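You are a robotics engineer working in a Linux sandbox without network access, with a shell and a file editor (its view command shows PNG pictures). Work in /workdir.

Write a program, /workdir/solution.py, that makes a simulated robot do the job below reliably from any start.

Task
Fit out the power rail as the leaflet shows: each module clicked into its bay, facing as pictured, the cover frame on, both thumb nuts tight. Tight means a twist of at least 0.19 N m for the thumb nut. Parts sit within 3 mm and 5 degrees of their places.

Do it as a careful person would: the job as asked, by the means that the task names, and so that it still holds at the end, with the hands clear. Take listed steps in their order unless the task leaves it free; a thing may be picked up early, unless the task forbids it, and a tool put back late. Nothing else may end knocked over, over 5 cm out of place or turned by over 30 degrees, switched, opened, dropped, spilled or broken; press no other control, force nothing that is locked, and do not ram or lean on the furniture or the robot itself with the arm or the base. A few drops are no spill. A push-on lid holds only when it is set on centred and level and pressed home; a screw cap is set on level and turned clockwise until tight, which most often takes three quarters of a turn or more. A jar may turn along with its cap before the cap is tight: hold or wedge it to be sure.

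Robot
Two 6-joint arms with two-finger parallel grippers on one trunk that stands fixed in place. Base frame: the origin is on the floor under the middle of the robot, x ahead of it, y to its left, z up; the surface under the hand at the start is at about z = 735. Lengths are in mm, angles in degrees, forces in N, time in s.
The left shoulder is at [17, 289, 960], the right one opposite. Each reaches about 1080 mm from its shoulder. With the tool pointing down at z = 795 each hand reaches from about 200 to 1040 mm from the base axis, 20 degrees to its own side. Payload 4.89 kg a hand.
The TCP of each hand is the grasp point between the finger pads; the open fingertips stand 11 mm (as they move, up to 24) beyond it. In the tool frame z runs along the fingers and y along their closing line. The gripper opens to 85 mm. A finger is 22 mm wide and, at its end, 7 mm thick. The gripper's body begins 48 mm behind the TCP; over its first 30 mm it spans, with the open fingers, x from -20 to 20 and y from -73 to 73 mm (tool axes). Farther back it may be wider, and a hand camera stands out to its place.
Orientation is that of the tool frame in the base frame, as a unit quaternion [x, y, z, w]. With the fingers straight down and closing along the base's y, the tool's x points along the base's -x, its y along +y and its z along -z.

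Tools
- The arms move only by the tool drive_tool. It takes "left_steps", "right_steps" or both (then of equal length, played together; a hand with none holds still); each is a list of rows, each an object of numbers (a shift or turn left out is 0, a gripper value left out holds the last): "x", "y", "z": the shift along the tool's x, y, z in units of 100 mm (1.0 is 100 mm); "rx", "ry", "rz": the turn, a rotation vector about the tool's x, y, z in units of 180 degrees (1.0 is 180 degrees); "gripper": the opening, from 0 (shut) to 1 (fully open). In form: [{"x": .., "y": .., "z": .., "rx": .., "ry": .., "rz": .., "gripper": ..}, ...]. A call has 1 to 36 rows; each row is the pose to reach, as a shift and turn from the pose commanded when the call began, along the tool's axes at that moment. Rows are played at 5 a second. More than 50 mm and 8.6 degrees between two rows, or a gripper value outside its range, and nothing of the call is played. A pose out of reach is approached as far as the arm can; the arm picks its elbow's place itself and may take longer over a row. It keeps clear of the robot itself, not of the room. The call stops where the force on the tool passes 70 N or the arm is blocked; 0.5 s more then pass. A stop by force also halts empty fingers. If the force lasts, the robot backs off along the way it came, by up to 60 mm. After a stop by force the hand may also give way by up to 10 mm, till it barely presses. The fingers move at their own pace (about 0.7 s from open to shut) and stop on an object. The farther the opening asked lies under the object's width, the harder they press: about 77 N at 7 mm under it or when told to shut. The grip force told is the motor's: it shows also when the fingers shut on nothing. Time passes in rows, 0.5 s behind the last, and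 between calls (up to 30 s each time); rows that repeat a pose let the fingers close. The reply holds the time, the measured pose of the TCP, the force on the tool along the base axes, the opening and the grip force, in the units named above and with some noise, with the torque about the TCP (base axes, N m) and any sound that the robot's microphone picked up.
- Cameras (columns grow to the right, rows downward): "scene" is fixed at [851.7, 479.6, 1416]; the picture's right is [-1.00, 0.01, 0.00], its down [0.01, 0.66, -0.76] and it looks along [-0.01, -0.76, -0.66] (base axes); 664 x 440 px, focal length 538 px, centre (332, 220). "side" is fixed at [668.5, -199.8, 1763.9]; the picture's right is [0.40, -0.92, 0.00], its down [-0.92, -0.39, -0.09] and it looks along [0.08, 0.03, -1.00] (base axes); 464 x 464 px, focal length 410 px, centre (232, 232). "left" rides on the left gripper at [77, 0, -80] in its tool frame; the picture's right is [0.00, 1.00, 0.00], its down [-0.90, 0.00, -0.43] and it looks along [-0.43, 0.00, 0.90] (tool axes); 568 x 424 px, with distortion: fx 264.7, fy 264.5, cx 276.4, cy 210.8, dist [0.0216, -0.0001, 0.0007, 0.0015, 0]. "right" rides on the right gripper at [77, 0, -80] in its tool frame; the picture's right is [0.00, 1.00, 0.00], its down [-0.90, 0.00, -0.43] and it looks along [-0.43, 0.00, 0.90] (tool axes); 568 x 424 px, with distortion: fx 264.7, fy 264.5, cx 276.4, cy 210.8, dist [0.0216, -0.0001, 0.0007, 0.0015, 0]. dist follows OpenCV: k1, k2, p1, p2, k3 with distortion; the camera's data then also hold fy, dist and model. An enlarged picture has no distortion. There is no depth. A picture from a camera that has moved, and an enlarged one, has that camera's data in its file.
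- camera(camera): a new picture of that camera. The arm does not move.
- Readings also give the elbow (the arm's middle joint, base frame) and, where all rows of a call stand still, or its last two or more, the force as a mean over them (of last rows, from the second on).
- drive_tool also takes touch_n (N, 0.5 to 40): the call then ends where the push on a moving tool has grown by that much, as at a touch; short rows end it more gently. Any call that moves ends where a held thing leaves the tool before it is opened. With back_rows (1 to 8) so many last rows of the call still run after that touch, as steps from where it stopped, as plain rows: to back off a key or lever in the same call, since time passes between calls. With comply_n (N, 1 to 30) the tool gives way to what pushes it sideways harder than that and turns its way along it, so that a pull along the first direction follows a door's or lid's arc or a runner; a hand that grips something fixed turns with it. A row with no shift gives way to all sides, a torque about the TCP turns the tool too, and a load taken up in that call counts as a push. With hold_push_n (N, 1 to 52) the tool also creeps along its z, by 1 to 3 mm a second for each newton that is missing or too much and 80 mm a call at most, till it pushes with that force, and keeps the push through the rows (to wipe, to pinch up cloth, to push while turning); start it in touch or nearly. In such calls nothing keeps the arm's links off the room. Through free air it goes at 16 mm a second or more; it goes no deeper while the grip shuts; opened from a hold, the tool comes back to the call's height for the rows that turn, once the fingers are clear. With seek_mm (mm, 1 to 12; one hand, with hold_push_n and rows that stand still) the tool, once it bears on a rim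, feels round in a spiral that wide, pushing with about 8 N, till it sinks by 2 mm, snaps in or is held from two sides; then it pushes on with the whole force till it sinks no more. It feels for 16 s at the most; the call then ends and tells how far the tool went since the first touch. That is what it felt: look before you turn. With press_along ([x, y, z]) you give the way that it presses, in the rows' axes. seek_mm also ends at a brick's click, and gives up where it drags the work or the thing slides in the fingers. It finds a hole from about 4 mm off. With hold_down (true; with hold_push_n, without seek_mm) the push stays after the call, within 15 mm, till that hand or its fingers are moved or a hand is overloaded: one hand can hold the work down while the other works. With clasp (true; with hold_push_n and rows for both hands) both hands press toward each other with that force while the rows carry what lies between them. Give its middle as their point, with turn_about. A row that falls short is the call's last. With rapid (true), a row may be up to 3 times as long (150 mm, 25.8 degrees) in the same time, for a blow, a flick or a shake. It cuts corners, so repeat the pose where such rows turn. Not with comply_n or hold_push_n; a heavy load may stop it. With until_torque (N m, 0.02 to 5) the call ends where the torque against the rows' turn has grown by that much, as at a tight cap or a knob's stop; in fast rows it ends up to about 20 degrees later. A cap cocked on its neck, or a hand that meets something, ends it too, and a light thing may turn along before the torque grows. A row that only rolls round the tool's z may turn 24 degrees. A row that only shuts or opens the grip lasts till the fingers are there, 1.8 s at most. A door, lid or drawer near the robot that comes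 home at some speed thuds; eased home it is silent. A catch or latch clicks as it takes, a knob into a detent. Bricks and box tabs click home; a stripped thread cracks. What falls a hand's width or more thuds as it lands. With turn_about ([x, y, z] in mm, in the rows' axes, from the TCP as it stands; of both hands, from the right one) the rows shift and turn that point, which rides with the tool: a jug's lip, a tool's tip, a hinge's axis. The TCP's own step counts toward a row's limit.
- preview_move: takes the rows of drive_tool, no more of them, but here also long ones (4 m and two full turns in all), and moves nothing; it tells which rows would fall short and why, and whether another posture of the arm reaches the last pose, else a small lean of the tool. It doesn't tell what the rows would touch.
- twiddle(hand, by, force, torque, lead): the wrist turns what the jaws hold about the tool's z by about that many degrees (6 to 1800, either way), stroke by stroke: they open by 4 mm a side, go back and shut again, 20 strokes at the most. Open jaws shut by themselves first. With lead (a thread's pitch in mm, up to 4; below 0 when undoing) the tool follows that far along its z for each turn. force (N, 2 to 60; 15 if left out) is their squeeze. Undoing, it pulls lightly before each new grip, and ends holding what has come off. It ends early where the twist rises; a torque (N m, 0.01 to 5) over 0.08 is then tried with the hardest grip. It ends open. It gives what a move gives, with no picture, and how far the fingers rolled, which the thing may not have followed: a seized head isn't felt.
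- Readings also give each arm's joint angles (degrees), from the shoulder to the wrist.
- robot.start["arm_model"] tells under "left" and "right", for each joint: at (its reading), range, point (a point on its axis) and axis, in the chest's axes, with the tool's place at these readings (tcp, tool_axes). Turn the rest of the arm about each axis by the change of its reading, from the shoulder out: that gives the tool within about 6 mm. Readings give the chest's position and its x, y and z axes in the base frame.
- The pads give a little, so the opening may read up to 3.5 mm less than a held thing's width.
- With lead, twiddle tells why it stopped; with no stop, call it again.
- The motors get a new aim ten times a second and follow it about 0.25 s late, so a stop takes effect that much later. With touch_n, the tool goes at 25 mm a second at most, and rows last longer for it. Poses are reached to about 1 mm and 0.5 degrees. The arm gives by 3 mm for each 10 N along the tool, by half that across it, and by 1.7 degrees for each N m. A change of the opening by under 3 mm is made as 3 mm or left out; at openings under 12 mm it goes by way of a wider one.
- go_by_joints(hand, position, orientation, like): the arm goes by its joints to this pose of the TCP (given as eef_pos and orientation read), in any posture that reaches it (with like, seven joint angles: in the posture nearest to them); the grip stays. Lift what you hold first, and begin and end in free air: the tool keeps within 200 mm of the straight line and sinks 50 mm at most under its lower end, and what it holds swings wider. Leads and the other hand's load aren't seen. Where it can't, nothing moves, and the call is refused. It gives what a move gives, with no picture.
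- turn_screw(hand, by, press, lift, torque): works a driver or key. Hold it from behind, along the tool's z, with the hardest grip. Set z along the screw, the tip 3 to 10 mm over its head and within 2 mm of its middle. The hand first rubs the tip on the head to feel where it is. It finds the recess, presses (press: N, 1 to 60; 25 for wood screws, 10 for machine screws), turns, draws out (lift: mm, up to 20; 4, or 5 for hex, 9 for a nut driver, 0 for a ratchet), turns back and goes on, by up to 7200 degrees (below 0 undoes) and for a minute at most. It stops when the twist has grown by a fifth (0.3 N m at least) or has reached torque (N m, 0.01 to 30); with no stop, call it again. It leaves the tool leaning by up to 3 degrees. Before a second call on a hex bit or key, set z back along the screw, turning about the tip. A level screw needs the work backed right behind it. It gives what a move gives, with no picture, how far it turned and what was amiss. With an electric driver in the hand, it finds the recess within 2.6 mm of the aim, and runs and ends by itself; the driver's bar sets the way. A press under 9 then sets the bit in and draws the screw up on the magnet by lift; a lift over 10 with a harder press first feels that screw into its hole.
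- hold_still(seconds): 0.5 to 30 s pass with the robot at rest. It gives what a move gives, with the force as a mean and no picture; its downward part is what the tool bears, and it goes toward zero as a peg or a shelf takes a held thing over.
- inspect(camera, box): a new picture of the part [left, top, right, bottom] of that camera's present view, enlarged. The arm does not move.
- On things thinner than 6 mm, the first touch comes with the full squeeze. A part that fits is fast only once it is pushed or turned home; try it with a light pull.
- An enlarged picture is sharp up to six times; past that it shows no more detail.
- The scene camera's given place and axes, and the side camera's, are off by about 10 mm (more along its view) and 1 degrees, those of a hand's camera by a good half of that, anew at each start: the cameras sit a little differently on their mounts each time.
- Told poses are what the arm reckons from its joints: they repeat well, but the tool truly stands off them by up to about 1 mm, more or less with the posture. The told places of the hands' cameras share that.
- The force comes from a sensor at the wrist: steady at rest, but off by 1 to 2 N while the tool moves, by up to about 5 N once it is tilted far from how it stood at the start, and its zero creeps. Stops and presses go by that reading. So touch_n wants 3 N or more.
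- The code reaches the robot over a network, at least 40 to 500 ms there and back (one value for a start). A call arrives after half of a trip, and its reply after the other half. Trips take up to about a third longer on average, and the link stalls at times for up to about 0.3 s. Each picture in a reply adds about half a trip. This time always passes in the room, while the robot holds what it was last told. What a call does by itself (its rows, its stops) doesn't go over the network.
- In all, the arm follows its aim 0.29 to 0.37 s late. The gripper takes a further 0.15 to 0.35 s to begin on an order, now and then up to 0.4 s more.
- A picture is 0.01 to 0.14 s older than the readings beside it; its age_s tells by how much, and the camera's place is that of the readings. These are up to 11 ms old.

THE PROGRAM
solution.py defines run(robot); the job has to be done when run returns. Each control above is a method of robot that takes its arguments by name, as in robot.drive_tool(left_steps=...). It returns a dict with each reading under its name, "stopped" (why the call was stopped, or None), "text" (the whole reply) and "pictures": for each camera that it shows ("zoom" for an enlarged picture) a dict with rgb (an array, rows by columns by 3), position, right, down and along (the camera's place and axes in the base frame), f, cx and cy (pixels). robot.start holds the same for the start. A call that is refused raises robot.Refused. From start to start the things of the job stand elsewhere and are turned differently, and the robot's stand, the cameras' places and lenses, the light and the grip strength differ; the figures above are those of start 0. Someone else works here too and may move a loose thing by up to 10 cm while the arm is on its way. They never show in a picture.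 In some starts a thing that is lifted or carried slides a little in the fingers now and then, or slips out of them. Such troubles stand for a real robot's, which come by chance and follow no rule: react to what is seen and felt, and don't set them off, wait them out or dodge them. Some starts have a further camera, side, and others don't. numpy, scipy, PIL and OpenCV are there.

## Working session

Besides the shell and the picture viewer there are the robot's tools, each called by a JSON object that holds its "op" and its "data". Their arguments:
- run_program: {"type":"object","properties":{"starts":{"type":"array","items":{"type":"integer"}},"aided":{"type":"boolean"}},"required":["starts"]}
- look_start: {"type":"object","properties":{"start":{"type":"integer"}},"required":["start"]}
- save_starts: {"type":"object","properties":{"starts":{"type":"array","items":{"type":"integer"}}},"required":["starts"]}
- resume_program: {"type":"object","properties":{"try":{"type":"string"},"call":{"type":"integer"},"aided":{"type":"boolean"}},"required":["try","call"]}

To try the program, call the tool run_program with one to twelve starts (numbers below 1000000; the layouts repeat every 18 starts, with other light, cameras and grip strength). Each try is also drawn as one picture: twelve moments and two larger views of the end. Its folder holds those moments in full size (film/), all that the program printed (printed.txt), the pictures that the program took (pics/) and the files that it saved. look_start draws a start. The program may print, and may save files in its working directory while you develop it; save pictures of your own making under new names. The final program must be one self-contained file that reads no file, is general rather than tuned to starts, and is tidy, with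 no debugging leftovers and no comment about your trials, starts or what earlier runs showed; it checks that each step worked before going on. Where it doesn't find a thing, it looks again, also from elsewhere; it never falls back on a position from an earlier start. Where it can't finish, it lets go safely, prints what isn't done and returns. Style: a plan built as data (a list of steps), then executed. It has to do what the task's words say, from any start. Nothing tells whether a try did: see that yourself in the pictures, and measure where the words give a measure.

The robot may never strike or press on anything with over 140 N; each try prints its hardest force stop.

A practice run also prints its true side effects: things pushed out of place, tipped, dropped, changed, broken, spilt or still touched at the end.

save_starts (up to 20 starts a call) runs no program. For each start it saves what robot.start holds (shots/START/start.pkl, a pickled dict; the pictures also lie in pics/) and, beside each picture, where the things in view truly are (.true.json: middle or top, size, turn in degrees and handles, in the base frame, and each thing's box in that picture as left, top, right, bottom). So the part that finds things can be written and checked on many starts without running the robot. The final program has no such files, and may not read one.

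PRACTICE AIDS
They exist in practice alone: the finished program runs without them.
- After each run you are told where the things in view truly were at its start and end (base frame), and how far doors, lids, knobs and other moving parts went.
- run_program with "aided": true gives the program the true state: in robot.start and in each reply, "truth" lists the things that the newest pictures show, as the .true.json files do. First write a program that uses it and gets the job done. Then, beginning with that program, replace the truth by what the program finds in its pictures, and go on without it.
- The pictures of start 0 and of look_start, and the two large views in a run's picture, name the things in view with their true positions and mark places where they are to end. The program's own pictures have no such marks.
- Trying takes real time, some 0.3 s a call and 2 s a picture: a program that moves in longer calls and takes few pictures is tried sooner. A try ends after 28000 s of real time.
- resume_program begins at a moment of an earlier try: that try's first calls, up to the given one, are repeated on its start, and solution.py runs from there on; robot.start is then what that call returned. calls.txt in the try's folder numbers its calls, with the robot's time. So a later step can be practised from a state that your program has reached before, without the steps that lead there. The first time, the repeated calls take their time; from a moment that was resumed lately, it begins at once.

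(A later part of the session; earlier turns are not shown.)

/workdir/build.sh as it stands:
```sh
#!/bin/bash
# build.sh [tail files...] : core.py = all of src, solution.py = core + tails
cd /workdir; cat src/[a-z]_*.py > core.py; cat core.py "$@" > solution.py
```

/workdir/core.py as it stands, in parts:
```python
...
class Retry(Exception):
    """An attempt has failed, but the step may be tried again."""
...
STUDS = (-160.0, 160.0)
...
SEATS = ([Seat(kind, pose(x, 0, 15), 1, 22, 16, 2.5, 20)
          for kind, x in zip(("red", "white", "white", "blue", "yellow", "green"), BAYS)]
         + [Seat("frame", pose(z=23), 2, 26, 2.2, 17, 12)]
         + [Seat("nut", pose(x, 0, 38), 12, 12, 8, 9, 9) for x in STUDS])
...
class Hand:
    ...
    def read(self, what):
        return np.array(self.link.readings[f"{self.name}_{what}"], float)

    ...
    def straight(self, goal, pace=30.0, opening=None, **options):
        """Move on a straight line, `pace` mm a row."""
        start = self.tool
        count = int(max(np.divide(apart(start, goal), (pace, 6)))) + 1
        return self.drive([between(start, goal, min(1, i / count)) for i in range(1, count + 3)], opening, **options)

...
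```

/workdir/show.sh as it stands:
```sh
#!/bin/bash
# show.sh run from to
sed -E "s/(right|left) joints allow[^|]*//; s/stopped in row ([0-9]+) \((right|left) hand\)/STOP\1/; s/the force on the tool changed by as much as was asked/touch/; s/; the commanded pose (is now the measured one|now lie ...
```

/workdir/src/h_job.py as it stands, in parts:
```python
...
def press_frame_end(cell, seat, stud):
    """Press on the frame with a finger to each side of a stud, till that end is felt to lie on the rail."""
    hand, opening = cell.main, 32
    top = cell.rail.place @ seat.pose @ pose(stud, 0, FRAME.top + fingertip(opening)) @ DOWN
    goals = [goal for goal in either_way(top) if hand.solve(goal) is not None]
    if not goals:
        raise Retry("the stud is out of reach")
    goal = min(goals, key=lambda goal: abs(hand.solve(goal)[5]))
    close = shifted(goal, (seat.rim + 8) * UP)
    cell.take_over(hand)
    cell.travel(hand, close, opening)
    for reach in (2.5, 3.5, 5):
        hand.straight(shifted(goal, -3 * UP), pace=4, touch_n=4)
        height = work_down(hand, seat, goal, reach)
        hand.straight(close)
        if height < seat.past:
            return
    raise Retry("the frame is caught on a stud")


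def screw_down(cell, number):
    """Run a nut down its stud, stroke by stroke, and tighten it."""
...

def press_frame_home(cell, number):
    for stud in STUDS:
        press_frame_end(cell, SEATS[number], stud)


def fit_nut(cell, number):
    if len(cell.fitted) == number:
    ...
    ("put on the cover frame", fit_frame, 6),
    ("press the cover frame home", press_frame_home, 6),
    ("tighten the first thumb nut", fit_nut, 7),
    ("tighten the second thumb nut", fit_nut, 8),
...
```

```bash
cd /workdir; ./show.sh 015_start8 0 900 170 | grep -v "hold_push_n': 4,"; cat runs/015_start8/printed.txt
```

```text
[352 798s] r {'touch_n': 4} -> [890.7, -223, 812.1] F [0.1, -0.4, -1.4] M [-0.1, -0.03, -0.01] w 57.9 STOP13: touch | stopped in row 13 (right hand): the force on the too
[352 798s] put (0, 0, 0) 15.225000000000023
[354 801s] release ok
[356 806s] track rail at [ 875.6 -149.2 772. ] err [0.6 0.8 0. ] yaw -78.0/-78.0 tilt 0.0/0 sh 0.76
[356 806s] sighting [ 0.2 0.2 -0.9] sh 0.85 frame at [ 875.8 -149.3 781.1] err [ 0.8 -0.3 -0.9] yaw -78.0/102.0 tilt 0.1/0
[356 806s] ===== press the cover frame home
[358 814s] r {'touch_n': 4} -> [842.7, 6.6, 811.8] F [0.1, -0.4, 0.6] M [0.04, 0.06, -0.02] w 32.0 STOP12: touch | stopped in row 12 (right hand): the force on the tool c
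[359 817s] r {'hold_push_n': 12, } -> [843, 6.7, 811.6] F [-2.2, -1.2, 12.3] M [-0.02, 0.16, -0.04] w 32.3 
[364 831s] r {'touch_n': 4} -> [909.1, -306.1, 811.8] F [0.1, -0.5, 0.7] M [0.09, 0.03, -0.01] w 32.0 STOP12: touch | stopped in row 12 (right hand): the force on the too
[365 834s] r {'hold_push_n': 12, } -> [909.4, -306, 811.7] F [-3.5, -1, 12.3] M [0.12, 0.11, 0.01] w 32.3 
[369 842s] track rail at [ 875.7 -148.9 772. ] err [0.7 0.1 0. ] yaw -77.9/-78.0 tilt 0.0/0 sh 0.85
[369 842s] sighting [ 0.1 -0.1 -0.5] sh 0.82 frame at [ 875.6 -149. 781.5] err [ 0.6 0. -0.5] yaw -77.9/102.0 tilt 0.0/0
[371 847s] track frame at [ 878. -148. 782.] err [3. 1. 0.] yaw -79.2/102.0 tilt 0.1/0 sh 0.63
[373 852s] r {'touch_n': 10} -> [891.6, -221.6, 797.3] F [-0.1, -0.1, -0.4] M [0.04, 0, -0.01] w 70.4 
[377 859s] take frame right lean 1 cost 0 w 58.2/58 j [ 4. 62. 47. 108. 90. -96.]
[382 869s] r {'touch_n': 4} -> [892.6, -223.5, 822.8] F [0.1, -0.2, 0.5] M [-0.05, -0.02, 0.03] w 58.2 STOP8: touch | stopped in row 8 (right hand): the force on the tool
[382 869s] put (0.6, 0.6, 0) 25.924999999999955
[384 873s] release ok
[386 877s] track rail at [ 875.2 -149.4 772. ] err [ 0.2 -0.4 0. ] yaw -78.0/-78.0 tilt 0.0/0 sh 0.68
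[386 877s] sighting None sh 0.48 frame at [ 875.2 -149.4 782. ] err [ -0.8 1.6 -26. ] yaw -78.0/104.0 tilt 0.0/0
[386 877s] ===== press the cover frame home
[388 883s] r {'touch_n': 4} -> [842.7, 7.3, 838.0] F [-0.2, -0.2, 0.7] M [0.04, -0.04, -0.01] w 32.0 STOP5: touch | stopped in row 5 (right hand): the force on the tool c
[389 887s] r {'hold_push_n': 12, } -> [842.7, 7.3, 837.9] F [-2, -1.4, 12.0] M [0.01, 0.08, -0.01] w 32.3 
[391 897s] r {'hold_push_n': 12, 'seek_mm': 2.5} -> [845.4, 7.5, 812.0] F [-0.6, -0.5, 0.4] M [0.04, -0.06, -0.01] w 32.0 STOP12: it sank and bears again, or is held from
[396 912s] r {'touch_n': 4} -> [908.3, -305.9, 812.0] F [0.3, -0.7, 0.6] M [0.1, 0.05, -0.03] w 32.0 STOP12: touch | stopped in row 12 (right hand): the force on the tool
[397 915s] r {'hold_push_n': 12, } -> [908.5, -305.9, 811.8] F [-1.8, -0.6, 11.1] M [0.03, 0.23, 0.01] w 32.3 
[401 923s] track rail at [ 875.6 -149.1 772. ] err [-0.4 -0.1 0. ] yaw -78.2/-78.0 tilt 0.0/0 sh 0.85
[401 923s] sighting [ 0. -0.1 -0.2] sh 0.84 frame at [ 875.5 -149.2 781.8] err [ 0.5 0.8 -0.2] yaw -78.1/102.0 tilt 0.1/0
[403 928s] track frame at [ 873.7 -150.4 782. ] err [-1.3 -0.4 -0. ] yaw -78.0/102.0 tilt 0.0/0 sh 0.58
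[405 932s] r {'touch_n': 10} -> [889, -223.7, 796.8] F [-0.4, -0.4, -0.4] M [0.08, -0.04, -0.01] w 70.4 
[409 940s] take frame right lean 0 cost 0 w 57.9/58 j [ 4. 61. 48. 109. 90. -98.]
[414 950s] r {'touch_n': 4} -> [892.8, -222.8, 822.4] F [-0.1, -0.3, 0.2] M [-0.14, -0.05, -0.03] w 57.9 STOP9: touch | stopped in row 9 (right hand): the force on the to
[414 950s] put (0, 1.5, 0.4) 25.524999999999977
[416 954s] release ok
[418 958s] track rail at [ 876. -149.4 772. ] err [ 1. -0.4 0. ] yaw -77.9/-78.0 tilt 0.0/0 sh 0.74
[418 958s] sighting [-0.1 -0.2 -0.2] sh 0.85 frame at [ 875.7 -149.3 781.8] err [ 0.7 -0.3 -0.2] yaw -77.8/102.0 tilt 0.1/0
[418 958s] ===== press the cover frame home
[420 966s] r {'touch_n': 4} -> [842.2, 7.5, 812.0] F [-0.1, -0.5, 0.9] M [0.06, 0.03, -0.02] w 32.0 STOP12: touch | stopped in row 12 (right hand): the force on the tool 
[421 969s] r {'hold_push_n': 12, } -> [842.4, 7.6, 811.8] F [-2.5, -1.4, 12.2] M [-0.06, 0.1, -0.05] w 32.0 
[426 983s] r {'touch_n': 4} -> [910, -305.9, 812.0] F [0.4, -0.1, 0.2] M [0.03, 0.05, -0.02] w 32.0 STOP12: touch | stopped in row 12 (right hand): the force on the tool 
[427 987s] r {'hold_push_n': 12, } -> [910.2, -305.8, 811.9] F [-2.5, -0.6, 10.6] M [0.08, 0.15, -0.01] w 32.0 
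[431 994s] track rail at [ 875.9 -149. 772. ] err [-0.1 -0. 0. ] yaw -77.9/-78.0 tilt 0.0/0 sh 0.85
[431 994s] sighting [-0.1 -0.1 -0.3] sh 0.84 frame at [ 875.8 -148.9 781.7] err [-0.2 0.1 -0.3] yaw -77.9/102.0 tilt 0.1/0
[433 999s] track frame at [ 878.5 -148.8 782. ] err [ 2.5 0.2 -0. ] yaw -78.0/102.0 tilt 0.0/0 sh 0.72
[435 1004s] r {'touch_n': 10} -> [894.5, -222.3, 796.9] F [-0.6, 0.2, -0.2] M [0, -0.06, -0.03] w 70.1 
[439 1011s] take frame right lean 1 cost 0 w 57.9/58 j [ 4. 62. 46. 107. 90. -98.]
[444 1022s] r {'touch_n': 4} -> [889.6, -224.4, 822.2] F [0, -0.8, 0.2] M [0.11, 0.01, -0.07] w 57.9 STOP9: touch | stopped in row 9 (right hand): the force on the tool c
[444 1022s] put (2, -2, 0) 25.325000000000045
[446 1025s] release ok
[448 1029s] track rail at [ 875.4 -149.2 772. ] err [-0.6 -0.2 0. ] yaw -78.0/-78.0 tilt 0.0/0 sh 0.91
[448 1029s] sighting None sh 0.53 frame at [ 875.4 -149.2 782. ] err [94.4 21.8 32. ] yaw -78.0/103.0 tilt 0.0/180
[448 1029s] ===== press the cover frame home
[450 1038s] r {'touch_n': 4} -> [842.1, 7.6, 808.9] F [-0.3, -0.2, 0.1] M [0.03, -0.04, -0.02] w 31.7 
[451 1041s] r {'hold_push_n': 12, } -> [842.5, 7.7, 798.1] F [-1.6, -0.9, 11.5] M [-0.07, 0.21, -0.02] w 32.0 
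[456 1056s] r {'touch_n': 4} -> [908.4, -305.9, 809.5] F [-0.4, -0.7, 0.0] M [0.13, -0.04, -0.03] w 31.7 
[457 1059s] r {'hold_push_n': 12, } -> [908.9, -305.7, 798.0] F [-3.6, -0.4, 10.8] M [0.05, 0.01, -0.02] w 32.0 
[461 1067s] track rail at [ 875.7 -149. 772. ] err [-0.3 -0. 0. ] yaw -78.0/-78.0 tilt 0.0/0 sh 0.79
[461 1067s] sighting None sh 0.53 frame at [ 875.7 -149. 782. ] err [94.7 22. 32. ] yaw -78.0/103.0 tilt 0.0/180
[463 1072s] track frame at [ 873.1 -147.4 781.8] err [92.1 23.6 31.8] yaw -78.0/103.0 tilt 0.1/180 sh 0.94
[465 1076s] r {'touch_n': 10} -> [888.2, -220.6, 796.1] F [-0.6, -0.5, -0.4] M [0.09, -0.08, 0.0] w 70.4 
[469 1084s] take RETRY the fingers didn't close on the frame part
[469 1084s] Traceback (most recent call last):
 File "solution.py", line 1728, in run
 try: _run(robot)
 ~~~~^^^^^^^
 File "solution.py", line 1752, in _run
 exec(case['code'],dict(globals(),cell=c,hand=hand,steps=steps))
 ~~~~^^^^^^^^^^^^^^^^^^^^^^^^^^^^^^^^^^^^^^^^^^^^^^^^^^^^^^^^^^^
 File "<string>", line 18, in <module>
 File "solution.py", line 1698, in g
 try: r=f(*a,**k)
 ~^^^^^^^^
 File "solution.py", line 1302, in take
 raise Retry(f"the fingers didn't close on the {thing.kind} part")
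<run_path>.Retry: the fingers didn't close on the frame part

[469 1084s] cpu 5.104227976
Traceback (most recent call last):
  File "solution.py", line 1728, in run
    try: _run(robot)
         ~~~~^^^^^^^
  File "solution.py", line 1752, in _run
    exec(case['code'],dict(globals(),cell=c,hand=hand,steps=steps))
    ~~~~^^^^^^^^^^^^^^^^^^^^^^^^^^^^^^^^^^^^^^^^^^^^^^^^^^^^^^^^^^^
  File "<string>", line 18, in <module>
  File "solution.py", line 1698, in g
    try: r=f(*a,**k)
           ~^^^^^^^^
  File "solution.py", line 1302, in take
    raise Retry(f"the fingers didn't close on the {thing.kind} part")
<run_path>.Retry: the fingers didn't close on the frame part
```

```bash
cd /workdir && python - <<'E'
p='src/h_job.py'; s=open(p).read()
s=s.replace('''        hand.straight(close)
        if height < seat.past:
            return
''','''        hand.straight(close)
        if height < -2 * seat.past:
            cell.fitted.pop()
            raise Retry("the frame isn't felt on the rail")
        if height < seat.past:
            return
''')
s=s.replace('''

def press_frame_home(cell, number):
    for stud in STUDS:
        press_frame_end(cell, SEATS[number], stud)
''','''    for stud in STUDS:
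        press_frame_end(cell, SEATS[number], stud)
''')
s=s.replace('''    ("press the cover frame home", press_frame_home, 6),
''','')
open(p,'w').write(s)
E
sed -n '/^def fit_frame/,/^def put_rail_back/p' src/h_job.py; ./build.sh dev_run.py; python -c "import solution"; rm -f dev.txt
```

```text
def fit_frame(cell, number):
    if len(cell.fitted) == number:
        leave_in_seat(cell, lower_in(cell, SEATS[number]), lambda: look_at_rail(cell))
    for stud in STUDS:
        press_frame_end(cell, SEATS[number], stud)


def fit_nut(cell, number):
    if len(cell.fitted) == number:
        hand = lower_in(cell, SEATS[number])
        leave_in_seat(cell, hand, hand.look)
    screw_down(cell, number)


def put_rail_back(cell):
```

{"op": "run_program", "data": {"starts": [1,2,3,4,5,6,7,9,10,11,12,13], "aided": true}}

```text
start 1: the program ran to its end; ended at 1318 s after 597 calls; force stops 0; side effects: none; picture: runs/016_start1/film.png
truly, at the start (base frame, mm): power rail middle [923.0, -215.0, 772.0], turned -90.0 degrees; cover frame middle [1033.0, -215.0, 750.0], turned -90.0 degrees; red switch module middle [816.0, -72.0, 762.0], turned -90.0 degrees; white outlet module middle [847.0, 18.0, 762.0], turned -107.0 degrees; white outlet module middle [769.0, -492.0, 759.0], turned -164.0 degrees; blue charger module middle [930.0, -545.0, 754.0], turned -160.0 degrees; yellow network module middle [817.0, -199.0, 762.0], turned -25.0 degrees; green video module middle [736.0, -319.0, 760.0], turned 144.0 degrees; thumb nut middle [791.0, 1.0, 751.0], turned 87.0 degrees; thumb nut middle [1014.0, -471.0, 751.0], turned 131.0 degrees; red porch middle [788.0, 112.0, 761.0], turned -90.0 degrees; mast middle [783.0, 183.0, 768.0],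 turned 0.0 degrees; site sign middle [818.0, 245.0, 762.0], turned -90.0 degrees; green roof middle [866.0, 102.0, 748.0], turned -90.0 degrees; white roof middle [856.0, 183.0, 748.0], turned -90.0 degrees; model tree middle [818.0, 315.0, 769.0], turned -90.0 degrees
truly, at the end (base frame, mm): power rail middle [922.0, -215.0, 772.0], turned -90.0 degrees; cover frame middle [923.0, -215.0, 782.0], turned 90.0 degrees; red switch module middle [923.0, -95.0, 774.0], turned -90.0 degrees; white outlet module middle [923.0, -143.0, 774.0], turned -90.0 degrees; white outlet module middle [922.0, -191.0, 774.0], turned -91.0 degrees; blue charger module middle [922.0, -239.0, 774.0], turned -90.0 degrees; yellow network module middle [922.0, -287.0, 774.0], turned -90.0 degrees; green video module middle [922.0, -335.0, 774.0], turned -90.0 degrees; thumb nut middle [923.0, -55.0, 797.0], turned -40.0 degrees; thumb nut middle [922.0, -375.0, 797.0], turned 87.0 degrees
The power rail is fitted out.

start 2: the program ran to its end; ended at 1444 s after 616 calls; force stops 0; side effects: none; picture: runs/016_start2/film.png
truly, at the start (base frame, mm): power rail middle [923.0, -165.0, 772.0], turned -90.0 degrees; cover frame middle [1033.0, -165.0, 750.0], turned -90.0 degrees; red switch module middle [770.0, -162.0, 762.0], turned 82.0 degrees; white outlet module middle [843.0, 68.0, 762.0], turned 138.0 degrees; white outlet module middle [922.0, -403.0, 762.0], turned 99.0 degrees; blue charger module middle [883.0, -517.0, 754.0], turned 171.0 degrees; yellow network module middle [728.0, -78.0, 758.0], turned -169.0 degrees; green video module middle [817.0, -375.0, 762.0], turned 33.0 degrees; thumb nut middle [664.0, -53.0, 743.0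], turned -34.0 degrees; thumb nut middle [977.0, -496.0, 743.0], turned -159.0 degrees; red porch middle [788.0, 162.0, 761.0], turned -90.0 degrees; mast middle [783.0, 233.0, 768.0], turned 0.0 degrees; green roof middle [866.0, 152.0, 748.0], turned -90.0 degrees; site sign middle [818.0, 295.0, 762.0], turned -90.0 degrees; white roof middle [856.0, 233.0, 748.0], turned -90.0 degrees
truly, at the end (base frame, mm): power rail middle [923.0, -165.0, 772.0], turned -90.0 degrees; cover frame middle [923.0, -166.0, 782.0], turned -90.0 degrees; red switch module middle [924.0, -45.0, 774.0], turned -90.0 degrees; white outlet module middle [923.0, -93.0, 774.0], turned -90.0 degrees; white outlet module middle [923.0, -141.0, 774.0], turned -90.0 degrees; blue charger module middle [923.0, -189.0, 774.0], turned -90.0 degrees; yellow network module middle [923.0, -237.0, 774.0], turned -90.0 degrees; green video module middle [922.0, -285.0, 774.0], turned -90.0 degrees; thumb nut middle [924.0, -5.0, 797.0], turned -166.0 degrees; thumb nut middle [922.0, -325.0, 797.0], turned -49.0 degrees
The power rail is fitted out.

start 3: the program ran to its end; ended at 1828 s after 725 calls; force stops 0; side effects: none; picture: runs/016_start3/film.png
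truly, at the start (base frame, mm): power rail middle [923.0, -215.0, 772.0], turned -90.0 degrees; cover frame middle [1007.0, -156.0, 750.0], turned 90.0 degrees; red switch module middle [826.0, -166.0, 762.0], turned -17.0 degrees; white outlet module middle [739.0, -124.0, 760.0], turned -53.0 degrees; white outlet module middle [682.0, -308.0, 754.0], turned -39.0 degrees; blue charger module middle [736.0, -426.0, 760.0], turned 166.0 degrees; yellow network module middle [829.0, -33.0, 762.0], turned 83.0 degrees; green video module middle [703.0, -230.0, 754.0], turned -70.0 degrees; thumb nut middle [771.0, -16.0, 751.0], turned -160.0 degrees; thumb nut middle [936.0, -552.0, 743.0], turned 168.0 degrees; red porch middle [788.0, 112.0, 761.0], turned -90.0 degrees; mast middle [783.0, 183.0, 768.0], turned 0.0 degrees; site sign middle [818.0, 245.0, 762.0], turned -90.0 degrees; model tree middle [818.0, 315.0, 769.0], turned -90.0 degrees
truly, at the end (base frame, mm): power rail middle [880.0, -261.0, 772.0], turned -88.0 degrees; cover frame middle [879.0, -261.0, 782.0], turned 92.0 degrees; red switch module middle [874.0, -141.0, 774.0], turned -87.0 degrees; white outlet module middle [877.0, -189.0, 774.0], turned -87.0 degrees; white outlet module middle [879.0, -237.0, 774.0], turned -88.0 degrees; blue charger module middle [881.0, -285.0, 774.0], turned -88.0 degrees; yellow network module middle [883.0, -333.0, 774.0], turned -88.0 degrees; green video module middle [885.0, -381.0, 774.0], turned -87.0 degrees; thumb nut middle [873.0, -102.0, 797.0], turned 129.0 degrees; thumb nut middle [1105.0, -627.0, 748.0], turned -73.0 degrees; power rail leaflet middle [1193.0, -231.0, 868.0], turned -89.0 degrees; beige work board middle [919.0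, -215.0, 739.0], turned -90.0 degrees
click in the green video module: the fingers didn't close on the green part
click in the green video module: the green part has slipped in the fingers
put on the cover frame: the rail part is no longer where it was
tighten the second thumb nut: the nut part has slipped in the fingers
tighten the second thumb nut: the nut part is no longer where it was
tighten the second thumb nut: no nut part is in sight
tighten the second thumb nut: the nut part is no longer where it was
tighten the second thumb nut: the nut part is no longer where it was
tighten the second thumb nut: the nut part is no longer where it was
tighten the second thumb nut: no nut part is in sight
tighten the second thumb nut: the nut part is no longer where it was
Not done: tighten the second thumb nut; put the rail back; take the hands away

start 4: the program ran to its end; ended at 1697 s after 812 calls; force stops 0; side effects: rail nut0 on the floor; picture: runs/016_start4/film.png
truly, at the start (base frame, mm): power rail middle [923.0, -265.0, 772.0], turned -90.0 degrees; cover frame middle [1033.0, -265.0, 750.0], turned -90.0 degrees; red switch module middle [831.0, -253.0, 762.0], turned 11.0 degrees; white outlet module middle [796.0, -30.0, 762.0], turned 35.0 degrees; white outlet module middle [928.0, -562.0, 754.0], turned -127.0 degrees; blue charger module middle [668.0, -200.0, 754.0], turned -97.0 degrees; yellow network module middle [737.0, -236.0, 760.0], turned 129.0 degrees; green video module middle [990.0, -30.0, 762.0], turned -29.0 degrees; thumb nut middle [673.0, -141.0, 743.0], turned 72.0 degrees; thumb nut middle [724.0, -479.0, 743.0], turned -78.0 degrees; red porch middle [788.0, 62.0, 761.0], turned -90.0 degrees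; mast middle [783.0, 133.0, 768.0], turned 0.0 degrees; site sign middle [818.0, 195.0, 762.0], turned -90.0 degrees; model tree middle [818.0, 265.0, 769.0], turned -90.0 degrees; white roof middle [856.0, 133.0, 748.0], turned -90.0 degrees; green roof middle [866.0, 52.0, 748.0], turned -90.0 degrees
truly, at the end (base frame, mm): power rail middle [921.0, -278.0, 772.0], turned -81.0 degrees; cover frame middle [920.0, -278.0, 782.0], turned 99.0 degrees; red switch module middle [902.0, -160.0, 774.0], turned -81.0 degrees; white outlet module middle [909.0, -207.0, 774.0], turned -81.0 degrees; white outlet module middle [917.0, -255.0, 774.0], turned -81.0 degrees; blue charger module middle [924.0, -302.0, 774.0], turned -81.0 degrees; yellow network module middle [932.0, -350.0, 774.0], turned -81.0 degrees; green video module middle [939.0, -397.0, 774.0], turned -81.0 degrees; thumb nut middle [565.0, -649.0, 13.0], turned 25.0 degrees; thumb nut middle [724.0, -479.0, 743.0], turned -78.0 degrees; red porch middle [788.0, 62.0, 761.0], turned -90.0 degrees; green roof middle [866.0, 52.0, 748.0], turned -90.0 degrees; beige work board middle [919.0, -265.0, 739.0], turned -90.0 degrees; white roof middle [856.0, 133.0, 748.0], turned -90.0 degrees; orange bridge storey middle [1003.0, 50.0, 753.0], turned 0.0 degrees; site sign middle [818.0, 195.0, 762.0], turned -90.0 degrees
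tighten the first thumb nut: the nut part has slipped in the fingers
tighten the first thumb nut: the nut part has slipped in the fingers
tighten the first thumb nut: no grip on the nut part suits its seat
tighten the first thumb nut: the nut part has slipped in the fingers
tighten the first thumb nut: the nut part has slipped in the fingers
tighten the first thumb nut: the nut part has slipped in the fingers
tighten the first thumb nut: the nut part has slipped in the fingers
tighten the first thumb nut: the nut part has slipped in the fingers
Not done: tighten the first thumb nut; tighten the second thumb nut; put the rail back; take the hands away

start 5: the program ran to its end; ended at 1696 s after 661 calls; force stops 0; side effects: none; picture: runs/016_start5/film.png
truly, at the start (base frame, mm): power rail middle [920.0, -107.0, 772.0], turned 87.0 degrees; cover frame middle [1033.0, -165.0, 750.0], turned -90.0 degrees; red switch module middle [722.0, -434.0, 758.0], turned -8.0 degrees; white outlet module middle [798.0, 78.0, 762.0], turned -1.0 degrees; white outlet module middle [819.0, -184.0, 762.0], turned -114.0 degrees; blue charger module middle [822.0, -255.0, 762.0], turned 11.0 degrees; yellow network module middle [701.0, -134.0, 754.0], turned -162.0 degrees; green video module middle [808.0, -66.0, 762.0], turned -61.0 degrees; thumb nut middle [648.0, 44.0, 743.0], turned -135.0 degrees; thumb nut middle [897.0, -382.0, 751.0], turned 165.0 degrees; red porch middle [788.0, 162.0, 761.0], turned -90.0 degrees; mast middle [783.0, 233.0, 768.0], turned 0.0 degrees; site sign middle [818.0, 295.0, 762.0], turned -90.0 degrees; green roof middle [866.0, 152.0, 748.0], turned -90.0 degrees; white roof middle [856.0, 233.0, 748.0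], turned -90.0 degrees
truly, at the end (base frame, mm): power rail middle [920.0, -108.0, 772.0], turned 87.0 degrees; cover frame middle [920.0, -109.0, 782.0], turned 87.0 degrees; red switch module middle [914.0, -228.0, 774.0], turned 87.0 degrees; white outlet module middle [919.0, -132.0, 774.0], turned 87.0 degrees; white outlet module middle [916.0, -180.0, 774.0], turned 87.0 degrees; blue charger module middle [921.0, -84.0, 774.0], turned 87.0 degrees; yellow network module middle [924.0, -36.0, 774.0], turned 87.0 degrees; green video module middle [926.0, 12.0, 774.0], turned 87.0 degrees; thumb nut middle [928.0, 52.0, 797.0], turned 38.0 degrees; thumb nut middle [912.0, -268.0, 797.0], turned 157.0 degrees
click in the first white outlet module: the white part has slipped in the fingers
tighten the first thumb nut: the nut part has slipped in the fingers
The power rail is fitted out.

start 6: the program ran to its end; ended at 1257 s after 589 calls; force stops 0; side effects: none; picture: runs/016_start6/film.png
truly, at the start (base frame, mm): power rail middle [923.0, -165.0, 772.0], turned -90.0 degrees; cover frame middle [1033.0, -165.0, 750.0], turned -90.0 degrees; red switch module middle [787.0, -246.0, 762.0], turned 118.0 degrees; white outlet module middle [723.0, 13.0, 758.0], turned 94.0 degrees; white outlet module middle [949.0, -438.0, 760.0], turned 68.0 degrees; blue charger module middle [877.0, -405.0, 762.0], turned -47.0 degrees; yellow network module middle [791.0, 29.0, 762.0], turned -82.0 degrees; green video module middle [784.0, -163.0, 762.0], turned 59.0 degrees; thumb nut middle [871.0, 76.0, 751.0], turned -95.0 degrees; thumb nut middle [694.0, -290.0, 743.0], turned 74.0 degrees; red porch middle [788.0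, 162.0, 761.0], turned -90.0 degrees; mast middle [783.0, 233.0, 768.0], turned 0.0 degrees; site sign middle [818.0, 295.0, 762.0], turned -90.0 degrees; green roof middle [866.0, 152.0, 748.0], turned -90.0 degrees; white roof middle [856.0, 233.0, 748.0], turned -90.0 degrees; model tree middle [818.0, 365.0, 769.0], turned -90.0 degrees
truly, at the end (base frame, mm): power rail middle [923.0, -166.0, 772.0], turned -90.0 degrees; cover frame middle [923.0, -165.0, 782.0], turned -90.0 degrees; red switch module middle [923.0, -46.0, 774.0], turned -89.0 degrees; white outlet module middle [923.0, -94.0, 774.0], turned -90.0 degrees; white outlet module middle [923.0, -142.0, 774.0], turned -90.0 degrees; blue charger module middle [924.0, -190.0, 774.0], turned -89.0 degrees; yellow network module middle [924.0, -238.0, 774.0], turned -90.0 degrees; green video module middle [924.0, -286.0, 774.0], turned -90.0 degrees; thumb nut middle [923.0, -6.0, 797.0], turned 147.0 degrees; thumb nut middle [924.0, -326.0, 797.0], turned 124.0 degrees
click in the first white outlet module: the fingers didn't close on the white part
The power rail is fitted out.

start 7: the program ran to its end; ended at 1354 s after 552 calls; force stops 0; side effects: none; picture: runs/016_start7/film.png
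truly, at the start (base frame, mm): power rail middle [923.0, -165.0, 772.0], turned -90.0 degrees; cover frame middle [1033.0, -165.0, 750.0], turned -90.0 degrees; red switch module middle [711.0, -211.0, 754.0], turned -149.0 degrees; white outlet module middle [1019.0, 56.0, 762.0], turned -139.0 degrees; white outlet module middle [820.0, -405.0, 762.0], turned 20.0 degrees; blue charger module middle [788.0, -109.0, 762.0], turned 150.0 degrees; yellow network module middle [716.0, 2.0, 754.0], turned -66.0 degrees; green video module middle [737.0, -297.0, 760.0], turned 143.0 degrees; thumb nut middle [676.0, -124.0, 743.0], turned -98.0 degrees; thumb nut middle [803.0, -333.0, 751.0], turned 129.0 degrees; red porch middle [788.0, 162.0, 761.0], turned -90.0 degrees; mast middle [783.0, 233.0, 768.0], turned 0.0 degrees; green roof middle [866.0, 152.0, 748.0], turned -90.0 degrees; site sign middle [818.0, 295.0, 762.0], turned -90.0 degrees; white roof middle [856.0, 233.0, 748.0], turned -90.0 degrees; model tree middle [818.0, 365.0, 769.0], turned -90.0 degrees
truly, at the end (base frame, mm): power rail middle [923.0, -165.0, 772.0], turned -90.0 degrees; cover frame middle [923.0, -165.0, 782.0], turned -90.0 degrees; red switch module middle [923.0, -45.0, 774.0], turned -90.0 degrees; white outlet module middle [923.0, -93.0, 774.0], turned -90.0 degrees; white outlet module middle [923.0, -141.0, 774.0], turned -90.0 degrees; blue charger module middle [923.0, -189.0, 774.0], turned -90.0 degrees; yellow network module middle [923.0, -237.0, 774.0], turned -90.0 degrees; green video module middle [923.0, -285.0, 774.0], turned -90.0 degrees; thumb nut middle [923.0, -5.0, 797.0], turned 122.0 degrees; thumb nut middle [923.0, -325.0, 797.0], turned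 94.0 degrees
The power rail is fitted out.

start 9: the program ran to its end; ended at 2258 s after 1054 calls; force stops 0; side effects: none; picture: runs/016_start9/film.png
truly, at the start (base frame, mm): power rail middle [909.0, -182.0, 772.0], turned -87.0 degrees; cover frame middle [1019.0, -176.0, 750.0], turned -87.0 degrees; red switch module middle [772.0, -118.0, 762.0], turned 32.0 degrees; white outlet module middle [791.0, -14.0, 762.0], turned -156.0 degrees; white outlet module middle [824.0, -444.0, 762.0], turned 179.0 degrees; blue charger module middle [919.0, -466.0, 758.0], turned -135.0 degrees; yellow network module middle [707.0, -32.0, 759.0], turned 49.0 degrees; green video module middle [800.0, -229.0, 762.0], turned 49.0 degrees; thumb nut middle [850.0, 63.0, 751.0], turned -124.0 degrees; thumb nut middle [741.0, -289.0, 751.0], turned 23.0 degrees; red porch middle [788.0, 162.0, 761.0], turned -90.0 degrees; mast middle [783.0, 233.0, 768.0], turned 0.0 degrees; site sign middle [818.0, 295.0, 762.0], turned -90.0 degrees; green roof middle [866.0, 152.0, 748.0], turned -90.0 degrees; white roof middle [856.0, 233.0, 748.0], turned -90.0 degrees; model tree middle [818.0, 365.0, 769.0], turned -90.0 degrees
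truly, at the end (base frame, mm): power rail middle [910.0, -182.0, 772.0], turned -87.0 degrees; cover frame middle [910.0, -182.0, 782.0], turned 93.0 degrees; red switch module middle [904.0, -62.0, 774.0], turned -87.0 degrees; white outlet module middle [906.0, -110.0, 774.0], turned -87.0 degrees; white outlet module middle [908.0, -158.0, 774.0], turned -87.0 degrees; blue charger module middle [911.0, -206.0, 774.0], turned -87.0 degrees; yellow network module middle [913.0, -254.0, 774.0], turned -87.0 degrees; green video module middle [915.0, -302.0, 774.0], turned -87.0 degrees; thumb nut middle [902.0, -23.0, 797.0], turned -81.0 degrees; thumb nut middle [917.0, -342.0, 797.0], turned 46.0 degrees
tighten the second thumb nut: the nut part has slipped in the fingers
tighten the second thumb nut: no grip on the nut part suits its seat
tighten the second thumb nut: no grip on the nut part suits its seat
tighten the second thumb nut: no grip on the nut part suits its seat
tighten the second thumb nut: the nut part has slipped in the fingers
The power rail is fitted out.

start 10: the program ran to its end; ended at 1426 s after 570 calls; force stops 0; side effects: none; picture: runs/016_start10/film.png
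truly, at the start (base frame, mm): power rail middle [923.0, -215.0, 772.0], turned -90.0 degrees; cover frame middle [1016.0, -388.0, 750.0], turned 90.0 degrees; red switch module middle [849.0, -488.0, 760.0], turned 110.0 degrees; white outlet module middle [735.0, -101.0, 759.0], turned 95.0 degrees; white outlet module middle [686.0, -209.0, 754.0], turned -23.0 degrees; blue charger module middle [699.0, -326.0, 754.0], turned 28.0 degrees; yellow network module middle [721.0, 21.0, 758.0], turned 138.0 degrees; green video module middle [794.0, -6.0, 762.0], turned -76.0 degrees; thumb nut middle [984.0, 22.0, 751.0], turned 135.0 degrees; thumb nut middle [951.0, -502.0, 743.0], turned 117.0 degrees; red porch middle [788.0, 112.0, 761.0], turned -90.0 degrees; mast middle [783.0, 183.0, 768.0], turned 0.0 degrees; beige work board middle [918.0, -215.0, 739.0], turned -90.0 degrees; site sign middle [818.0, 245.0, 762.0], turned -90.0 degrees; green roof middle [866.0, 102.0, 748.0], turned -90.0 degrees; white roof middle [856.0, 183.0, 748.0], turned -90.0 degrees
truly, at the end (base frame, mm): power rail middle [923.0, -214.0, 772.0], turned -90.0 degrees; cover frame middle [923.0, -213.0, 782.0], turned -90.0 degrees; red switch module middle [923.0, -94.0, 774.0], turned -90.0 degrees; white outlet module middle [923.0, -142.0, 774.0], turned -90.0 degrees; white outlet module middle [923.0, -190.0, 774.0], turned -90.0 degrees; blue charger module middle [923.0, -238.0, 774.0], turned -90.0 degrees; yellow network module middle [923.0, -286.0, 774.0], turned -90.0 degrees; green video module middle [923.0, -334.0, 774.0], turned -90.0 degrees; thumb nut middle [923.0, -54.0, 797.0], turned -103.0 degrees; thumb nut middle [923.0, -374.0, 797.0],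 turned -130.0 degrees
The power rail is fitted out.

start 11: the program ran to its end; ended at 1418 s after 556 calls; force stops 0; side effects: none; picture: runs/016_start11/film.png
truly, at the start (base frame, mm): power rail middle [920.0, -214.0, 772.0], turned -90.0 degrees; cover frame middle [1030.0, -214.0, 750.0], turned -90.0 degrees; red switch module middle [731.0, -165.0, 759.0], turned 69.0 degrees; white outlet module middle [781.0, 25.0, 762.0], turned -156.0 degrees; white outlet module middle [795.0, -426.0, 762.0], turned -164.0 degrees; blue charger module middle [871.0, -456.0, 762.0], turned 77.0 degrees; yellow network module middle [805.0, -95.0, 762.0], turned -90.0 degrees; green video module middle [808.0, -332.0, 762.0], turned -54.0 degrees; thumb nut middle [678.0, -79.0, 743.0], turned 102.0 degrees; thumb nut middle [966.0, -438.0, 751.0], turned -1.0 degrees; red porch middle [788.0, 112.0, 761.0], turned -90.0 degrees; mast middle [783.0, 183.0, 768.0], turned 0.0 degrees; site sign middle [818.0, 245.0, 762.0], turned -90.0 degrees; white roof middle [856.0, 183.0, 748.0], turned -90.0 degrees; green roof middle [866.0, 102.0, 748.0], turned -90.0 degrees
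truly, at the end (base frame, mm): power rail middle [920.0, -214.0, 772.0], turned -90.0 degrees; cover frame middle [920.0, -214.0, 782.0], turned -90.0 degrees; red switch module middle [920.0, -94.0, 774.0], turned -90.0 degrees; white outlet module middle [920.0, -142.0, 774.0], turned -90.0 degrees; white outlet module middle [920.0, -190.0, 774.0], turned -90.0 degrees; blue charger module middle [920.0, -238.0, 774.0], turned -90.0 degrees; yellow network module middle [920.0, -286.0, 774.0], turned -90.0 degrees; green video module middle [920.0, -334.0, 774.0], turned -90.0 degrees; thumb nut middle [920.0, -54.0, 797.0], turned 38.0 degrees; thumb nut middle [920.0, -374.0, 797.0], turned -52.0 degrees
The power rail is fitted out.

start 12: the program ran to its end; ended at 1268 s after 577 calls; force stops 0; side effects: none; picture: runs/016_start12/film.png
truly, at the start (base frame, mm): power rail middle [923.0, -165.0, 772.0], turned -90.0 degrees; cover frame middle [1027.0, -212.0, 750.0], turned -92.0 degrees; red switch module middle [838.0, -444.0, 758.0], turned 90.0 degrees; white outlet module middle [653.0, -45.0, 754.0], turned -100.0 degrees; white outlet module middle [814.0, 61.0, 762.0], turned -4.0 degrees; blue charger module middle [758.0, -417.0, 762.0], turned -162.0 degrees; yellow network module middle [833.0, -287.0, 762.0], turned 97.0 degrees; green video module middle [682.0, -290.0, 754.0], turned 41.0 degrees; thumb nut middle [755.0, 91.0, 751.0], turned -16.0 degrees; thumb nut middle [961.0, -489.0, 743.0], turned -49.0 degrees; red porch middle [788.0, 162.0, 761.0], turned -90.0 degrees; mast middle [783.0, 233.0, 768.0], turned 0.0 degrees; site sign middle [818.0, 295.0, 762.0], turned -90.0 degrees; green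 roof middle [866.0, 152.0, 748.0], turned -90.0 degrees; white roof middle [856.0, 233.0, 748.0], turned -90.0 degrees; model tree middle [818.0, 365.0, 769.0], turned -90.0 degrees
truly, at the end (base frame, mm): power rail middle [922.0, -165.0, 772.0], turned -90.0 degrees; cover frame middle [923.0, -165.0, 782.0], turned -90.0 degrees; red switch module middle [922.0, -45.0, 774.0], turned -90.0 degrees; white outlet module middle [922.0, -141.0, 774.0], turned -90.0 degrees; white outlet module middle [922.0, -93.0, 774.0], turned -90.0 degrees; blue charger module middle [922.0, -189.0, 774.0], turned -90.0 degrees; yellow network module middle [922.0, -237.0, 774.0], turned -90.0 degrees; green video module middle [922.0, -285.0, 774.0], turned -90.0 degrees; thumb nut middle [922.0, -5.0, 797.0], turned -56.0 degrees; thumb nut middle [922.0, -325.0, 797.0], turned 93.0 degrees
The power rail is fitted out.

start 13: the program ran to its end; ended at 1613 s after 659 calls; force stops 0; side effects: none; picture: runs/016_start13/film.png
truly, at the start (base frame, mm): power rail middle [896.0, -170.0, 772.0], turned -92.0 degrees; cover frame middle [1006.0, -174.0, 750.0], turned -92.0 degrees; red switch module middle [702.0, -191.0, 758.0], turned -4.0 degrees; white outlet module middle [706.0, 55.0, 758.0], turned 90.0 degrees; white outlet module middle [702.0, -394.0, 760.0], turned 54.0 degrees; blue charger module middle [785.0, -452.0, 758.0], turned 130.0 degrees; yellow network module middle [795.0, 24.0, 762.0], turned 174.0 degrees; green video module middle [688.0, -46.0, 754.0], turned -101.0 degrees; thumb nut middle [910.0, 57.0, 751.0], turned -2.0 degrees; thumb nut middle [863.0, -448.0, 743.0], turned -129.0 degrees; red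 porch middle [788.0, 162.0, 761.0], turned -90.0 degrees; mast middle [783.0, 233.0, 768.0], turned 0.0 degrees; green roof middle [866.0, 152.0, 748.0], turned -90.0 degrees; site sign middle [818.0, 295.0, 762.0], turned -90.0 degrees; white roof middle [856.0, 233.0, 748.0], turned -90.0 degrees; model tree middle [818.0, 365.0, 769.0], turned -90.0 degrees
truly, at the end (base frame, mm): power rail middle [896.0, -170.0, 772.0], turned -92.0 degrees; cover frame middle [896.0, -169.0, 782.0], turned 88.0 degrees; red switch module middle [900.0, -50.0, 774.0], turned -92.0 degrees; white outlet module middle [898.0, -98.0, 774.0], turned -92.0 degrees; white outlet module middle [897.0, -146.0, 774.0], turned -92.0 degrees; blue charger module middle [895.0, -194.0, 774.0], turned -92.0 degrees; yellow network module middle [893.0, -242.0, 774.0], turned -92.0 degrees; green video module middle [892.0, -290.0, 774.0], turned -92.0 degrees; thumb nut middle [902.0, -10.0, 797.0], turned -177.0 degrees; thumb nut middle [890.0, -330.0, 797.0], turned -21.0 degrees
click in the first white outlet module: the fingers didn't close on the white part
The power rail is fitted out.
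```

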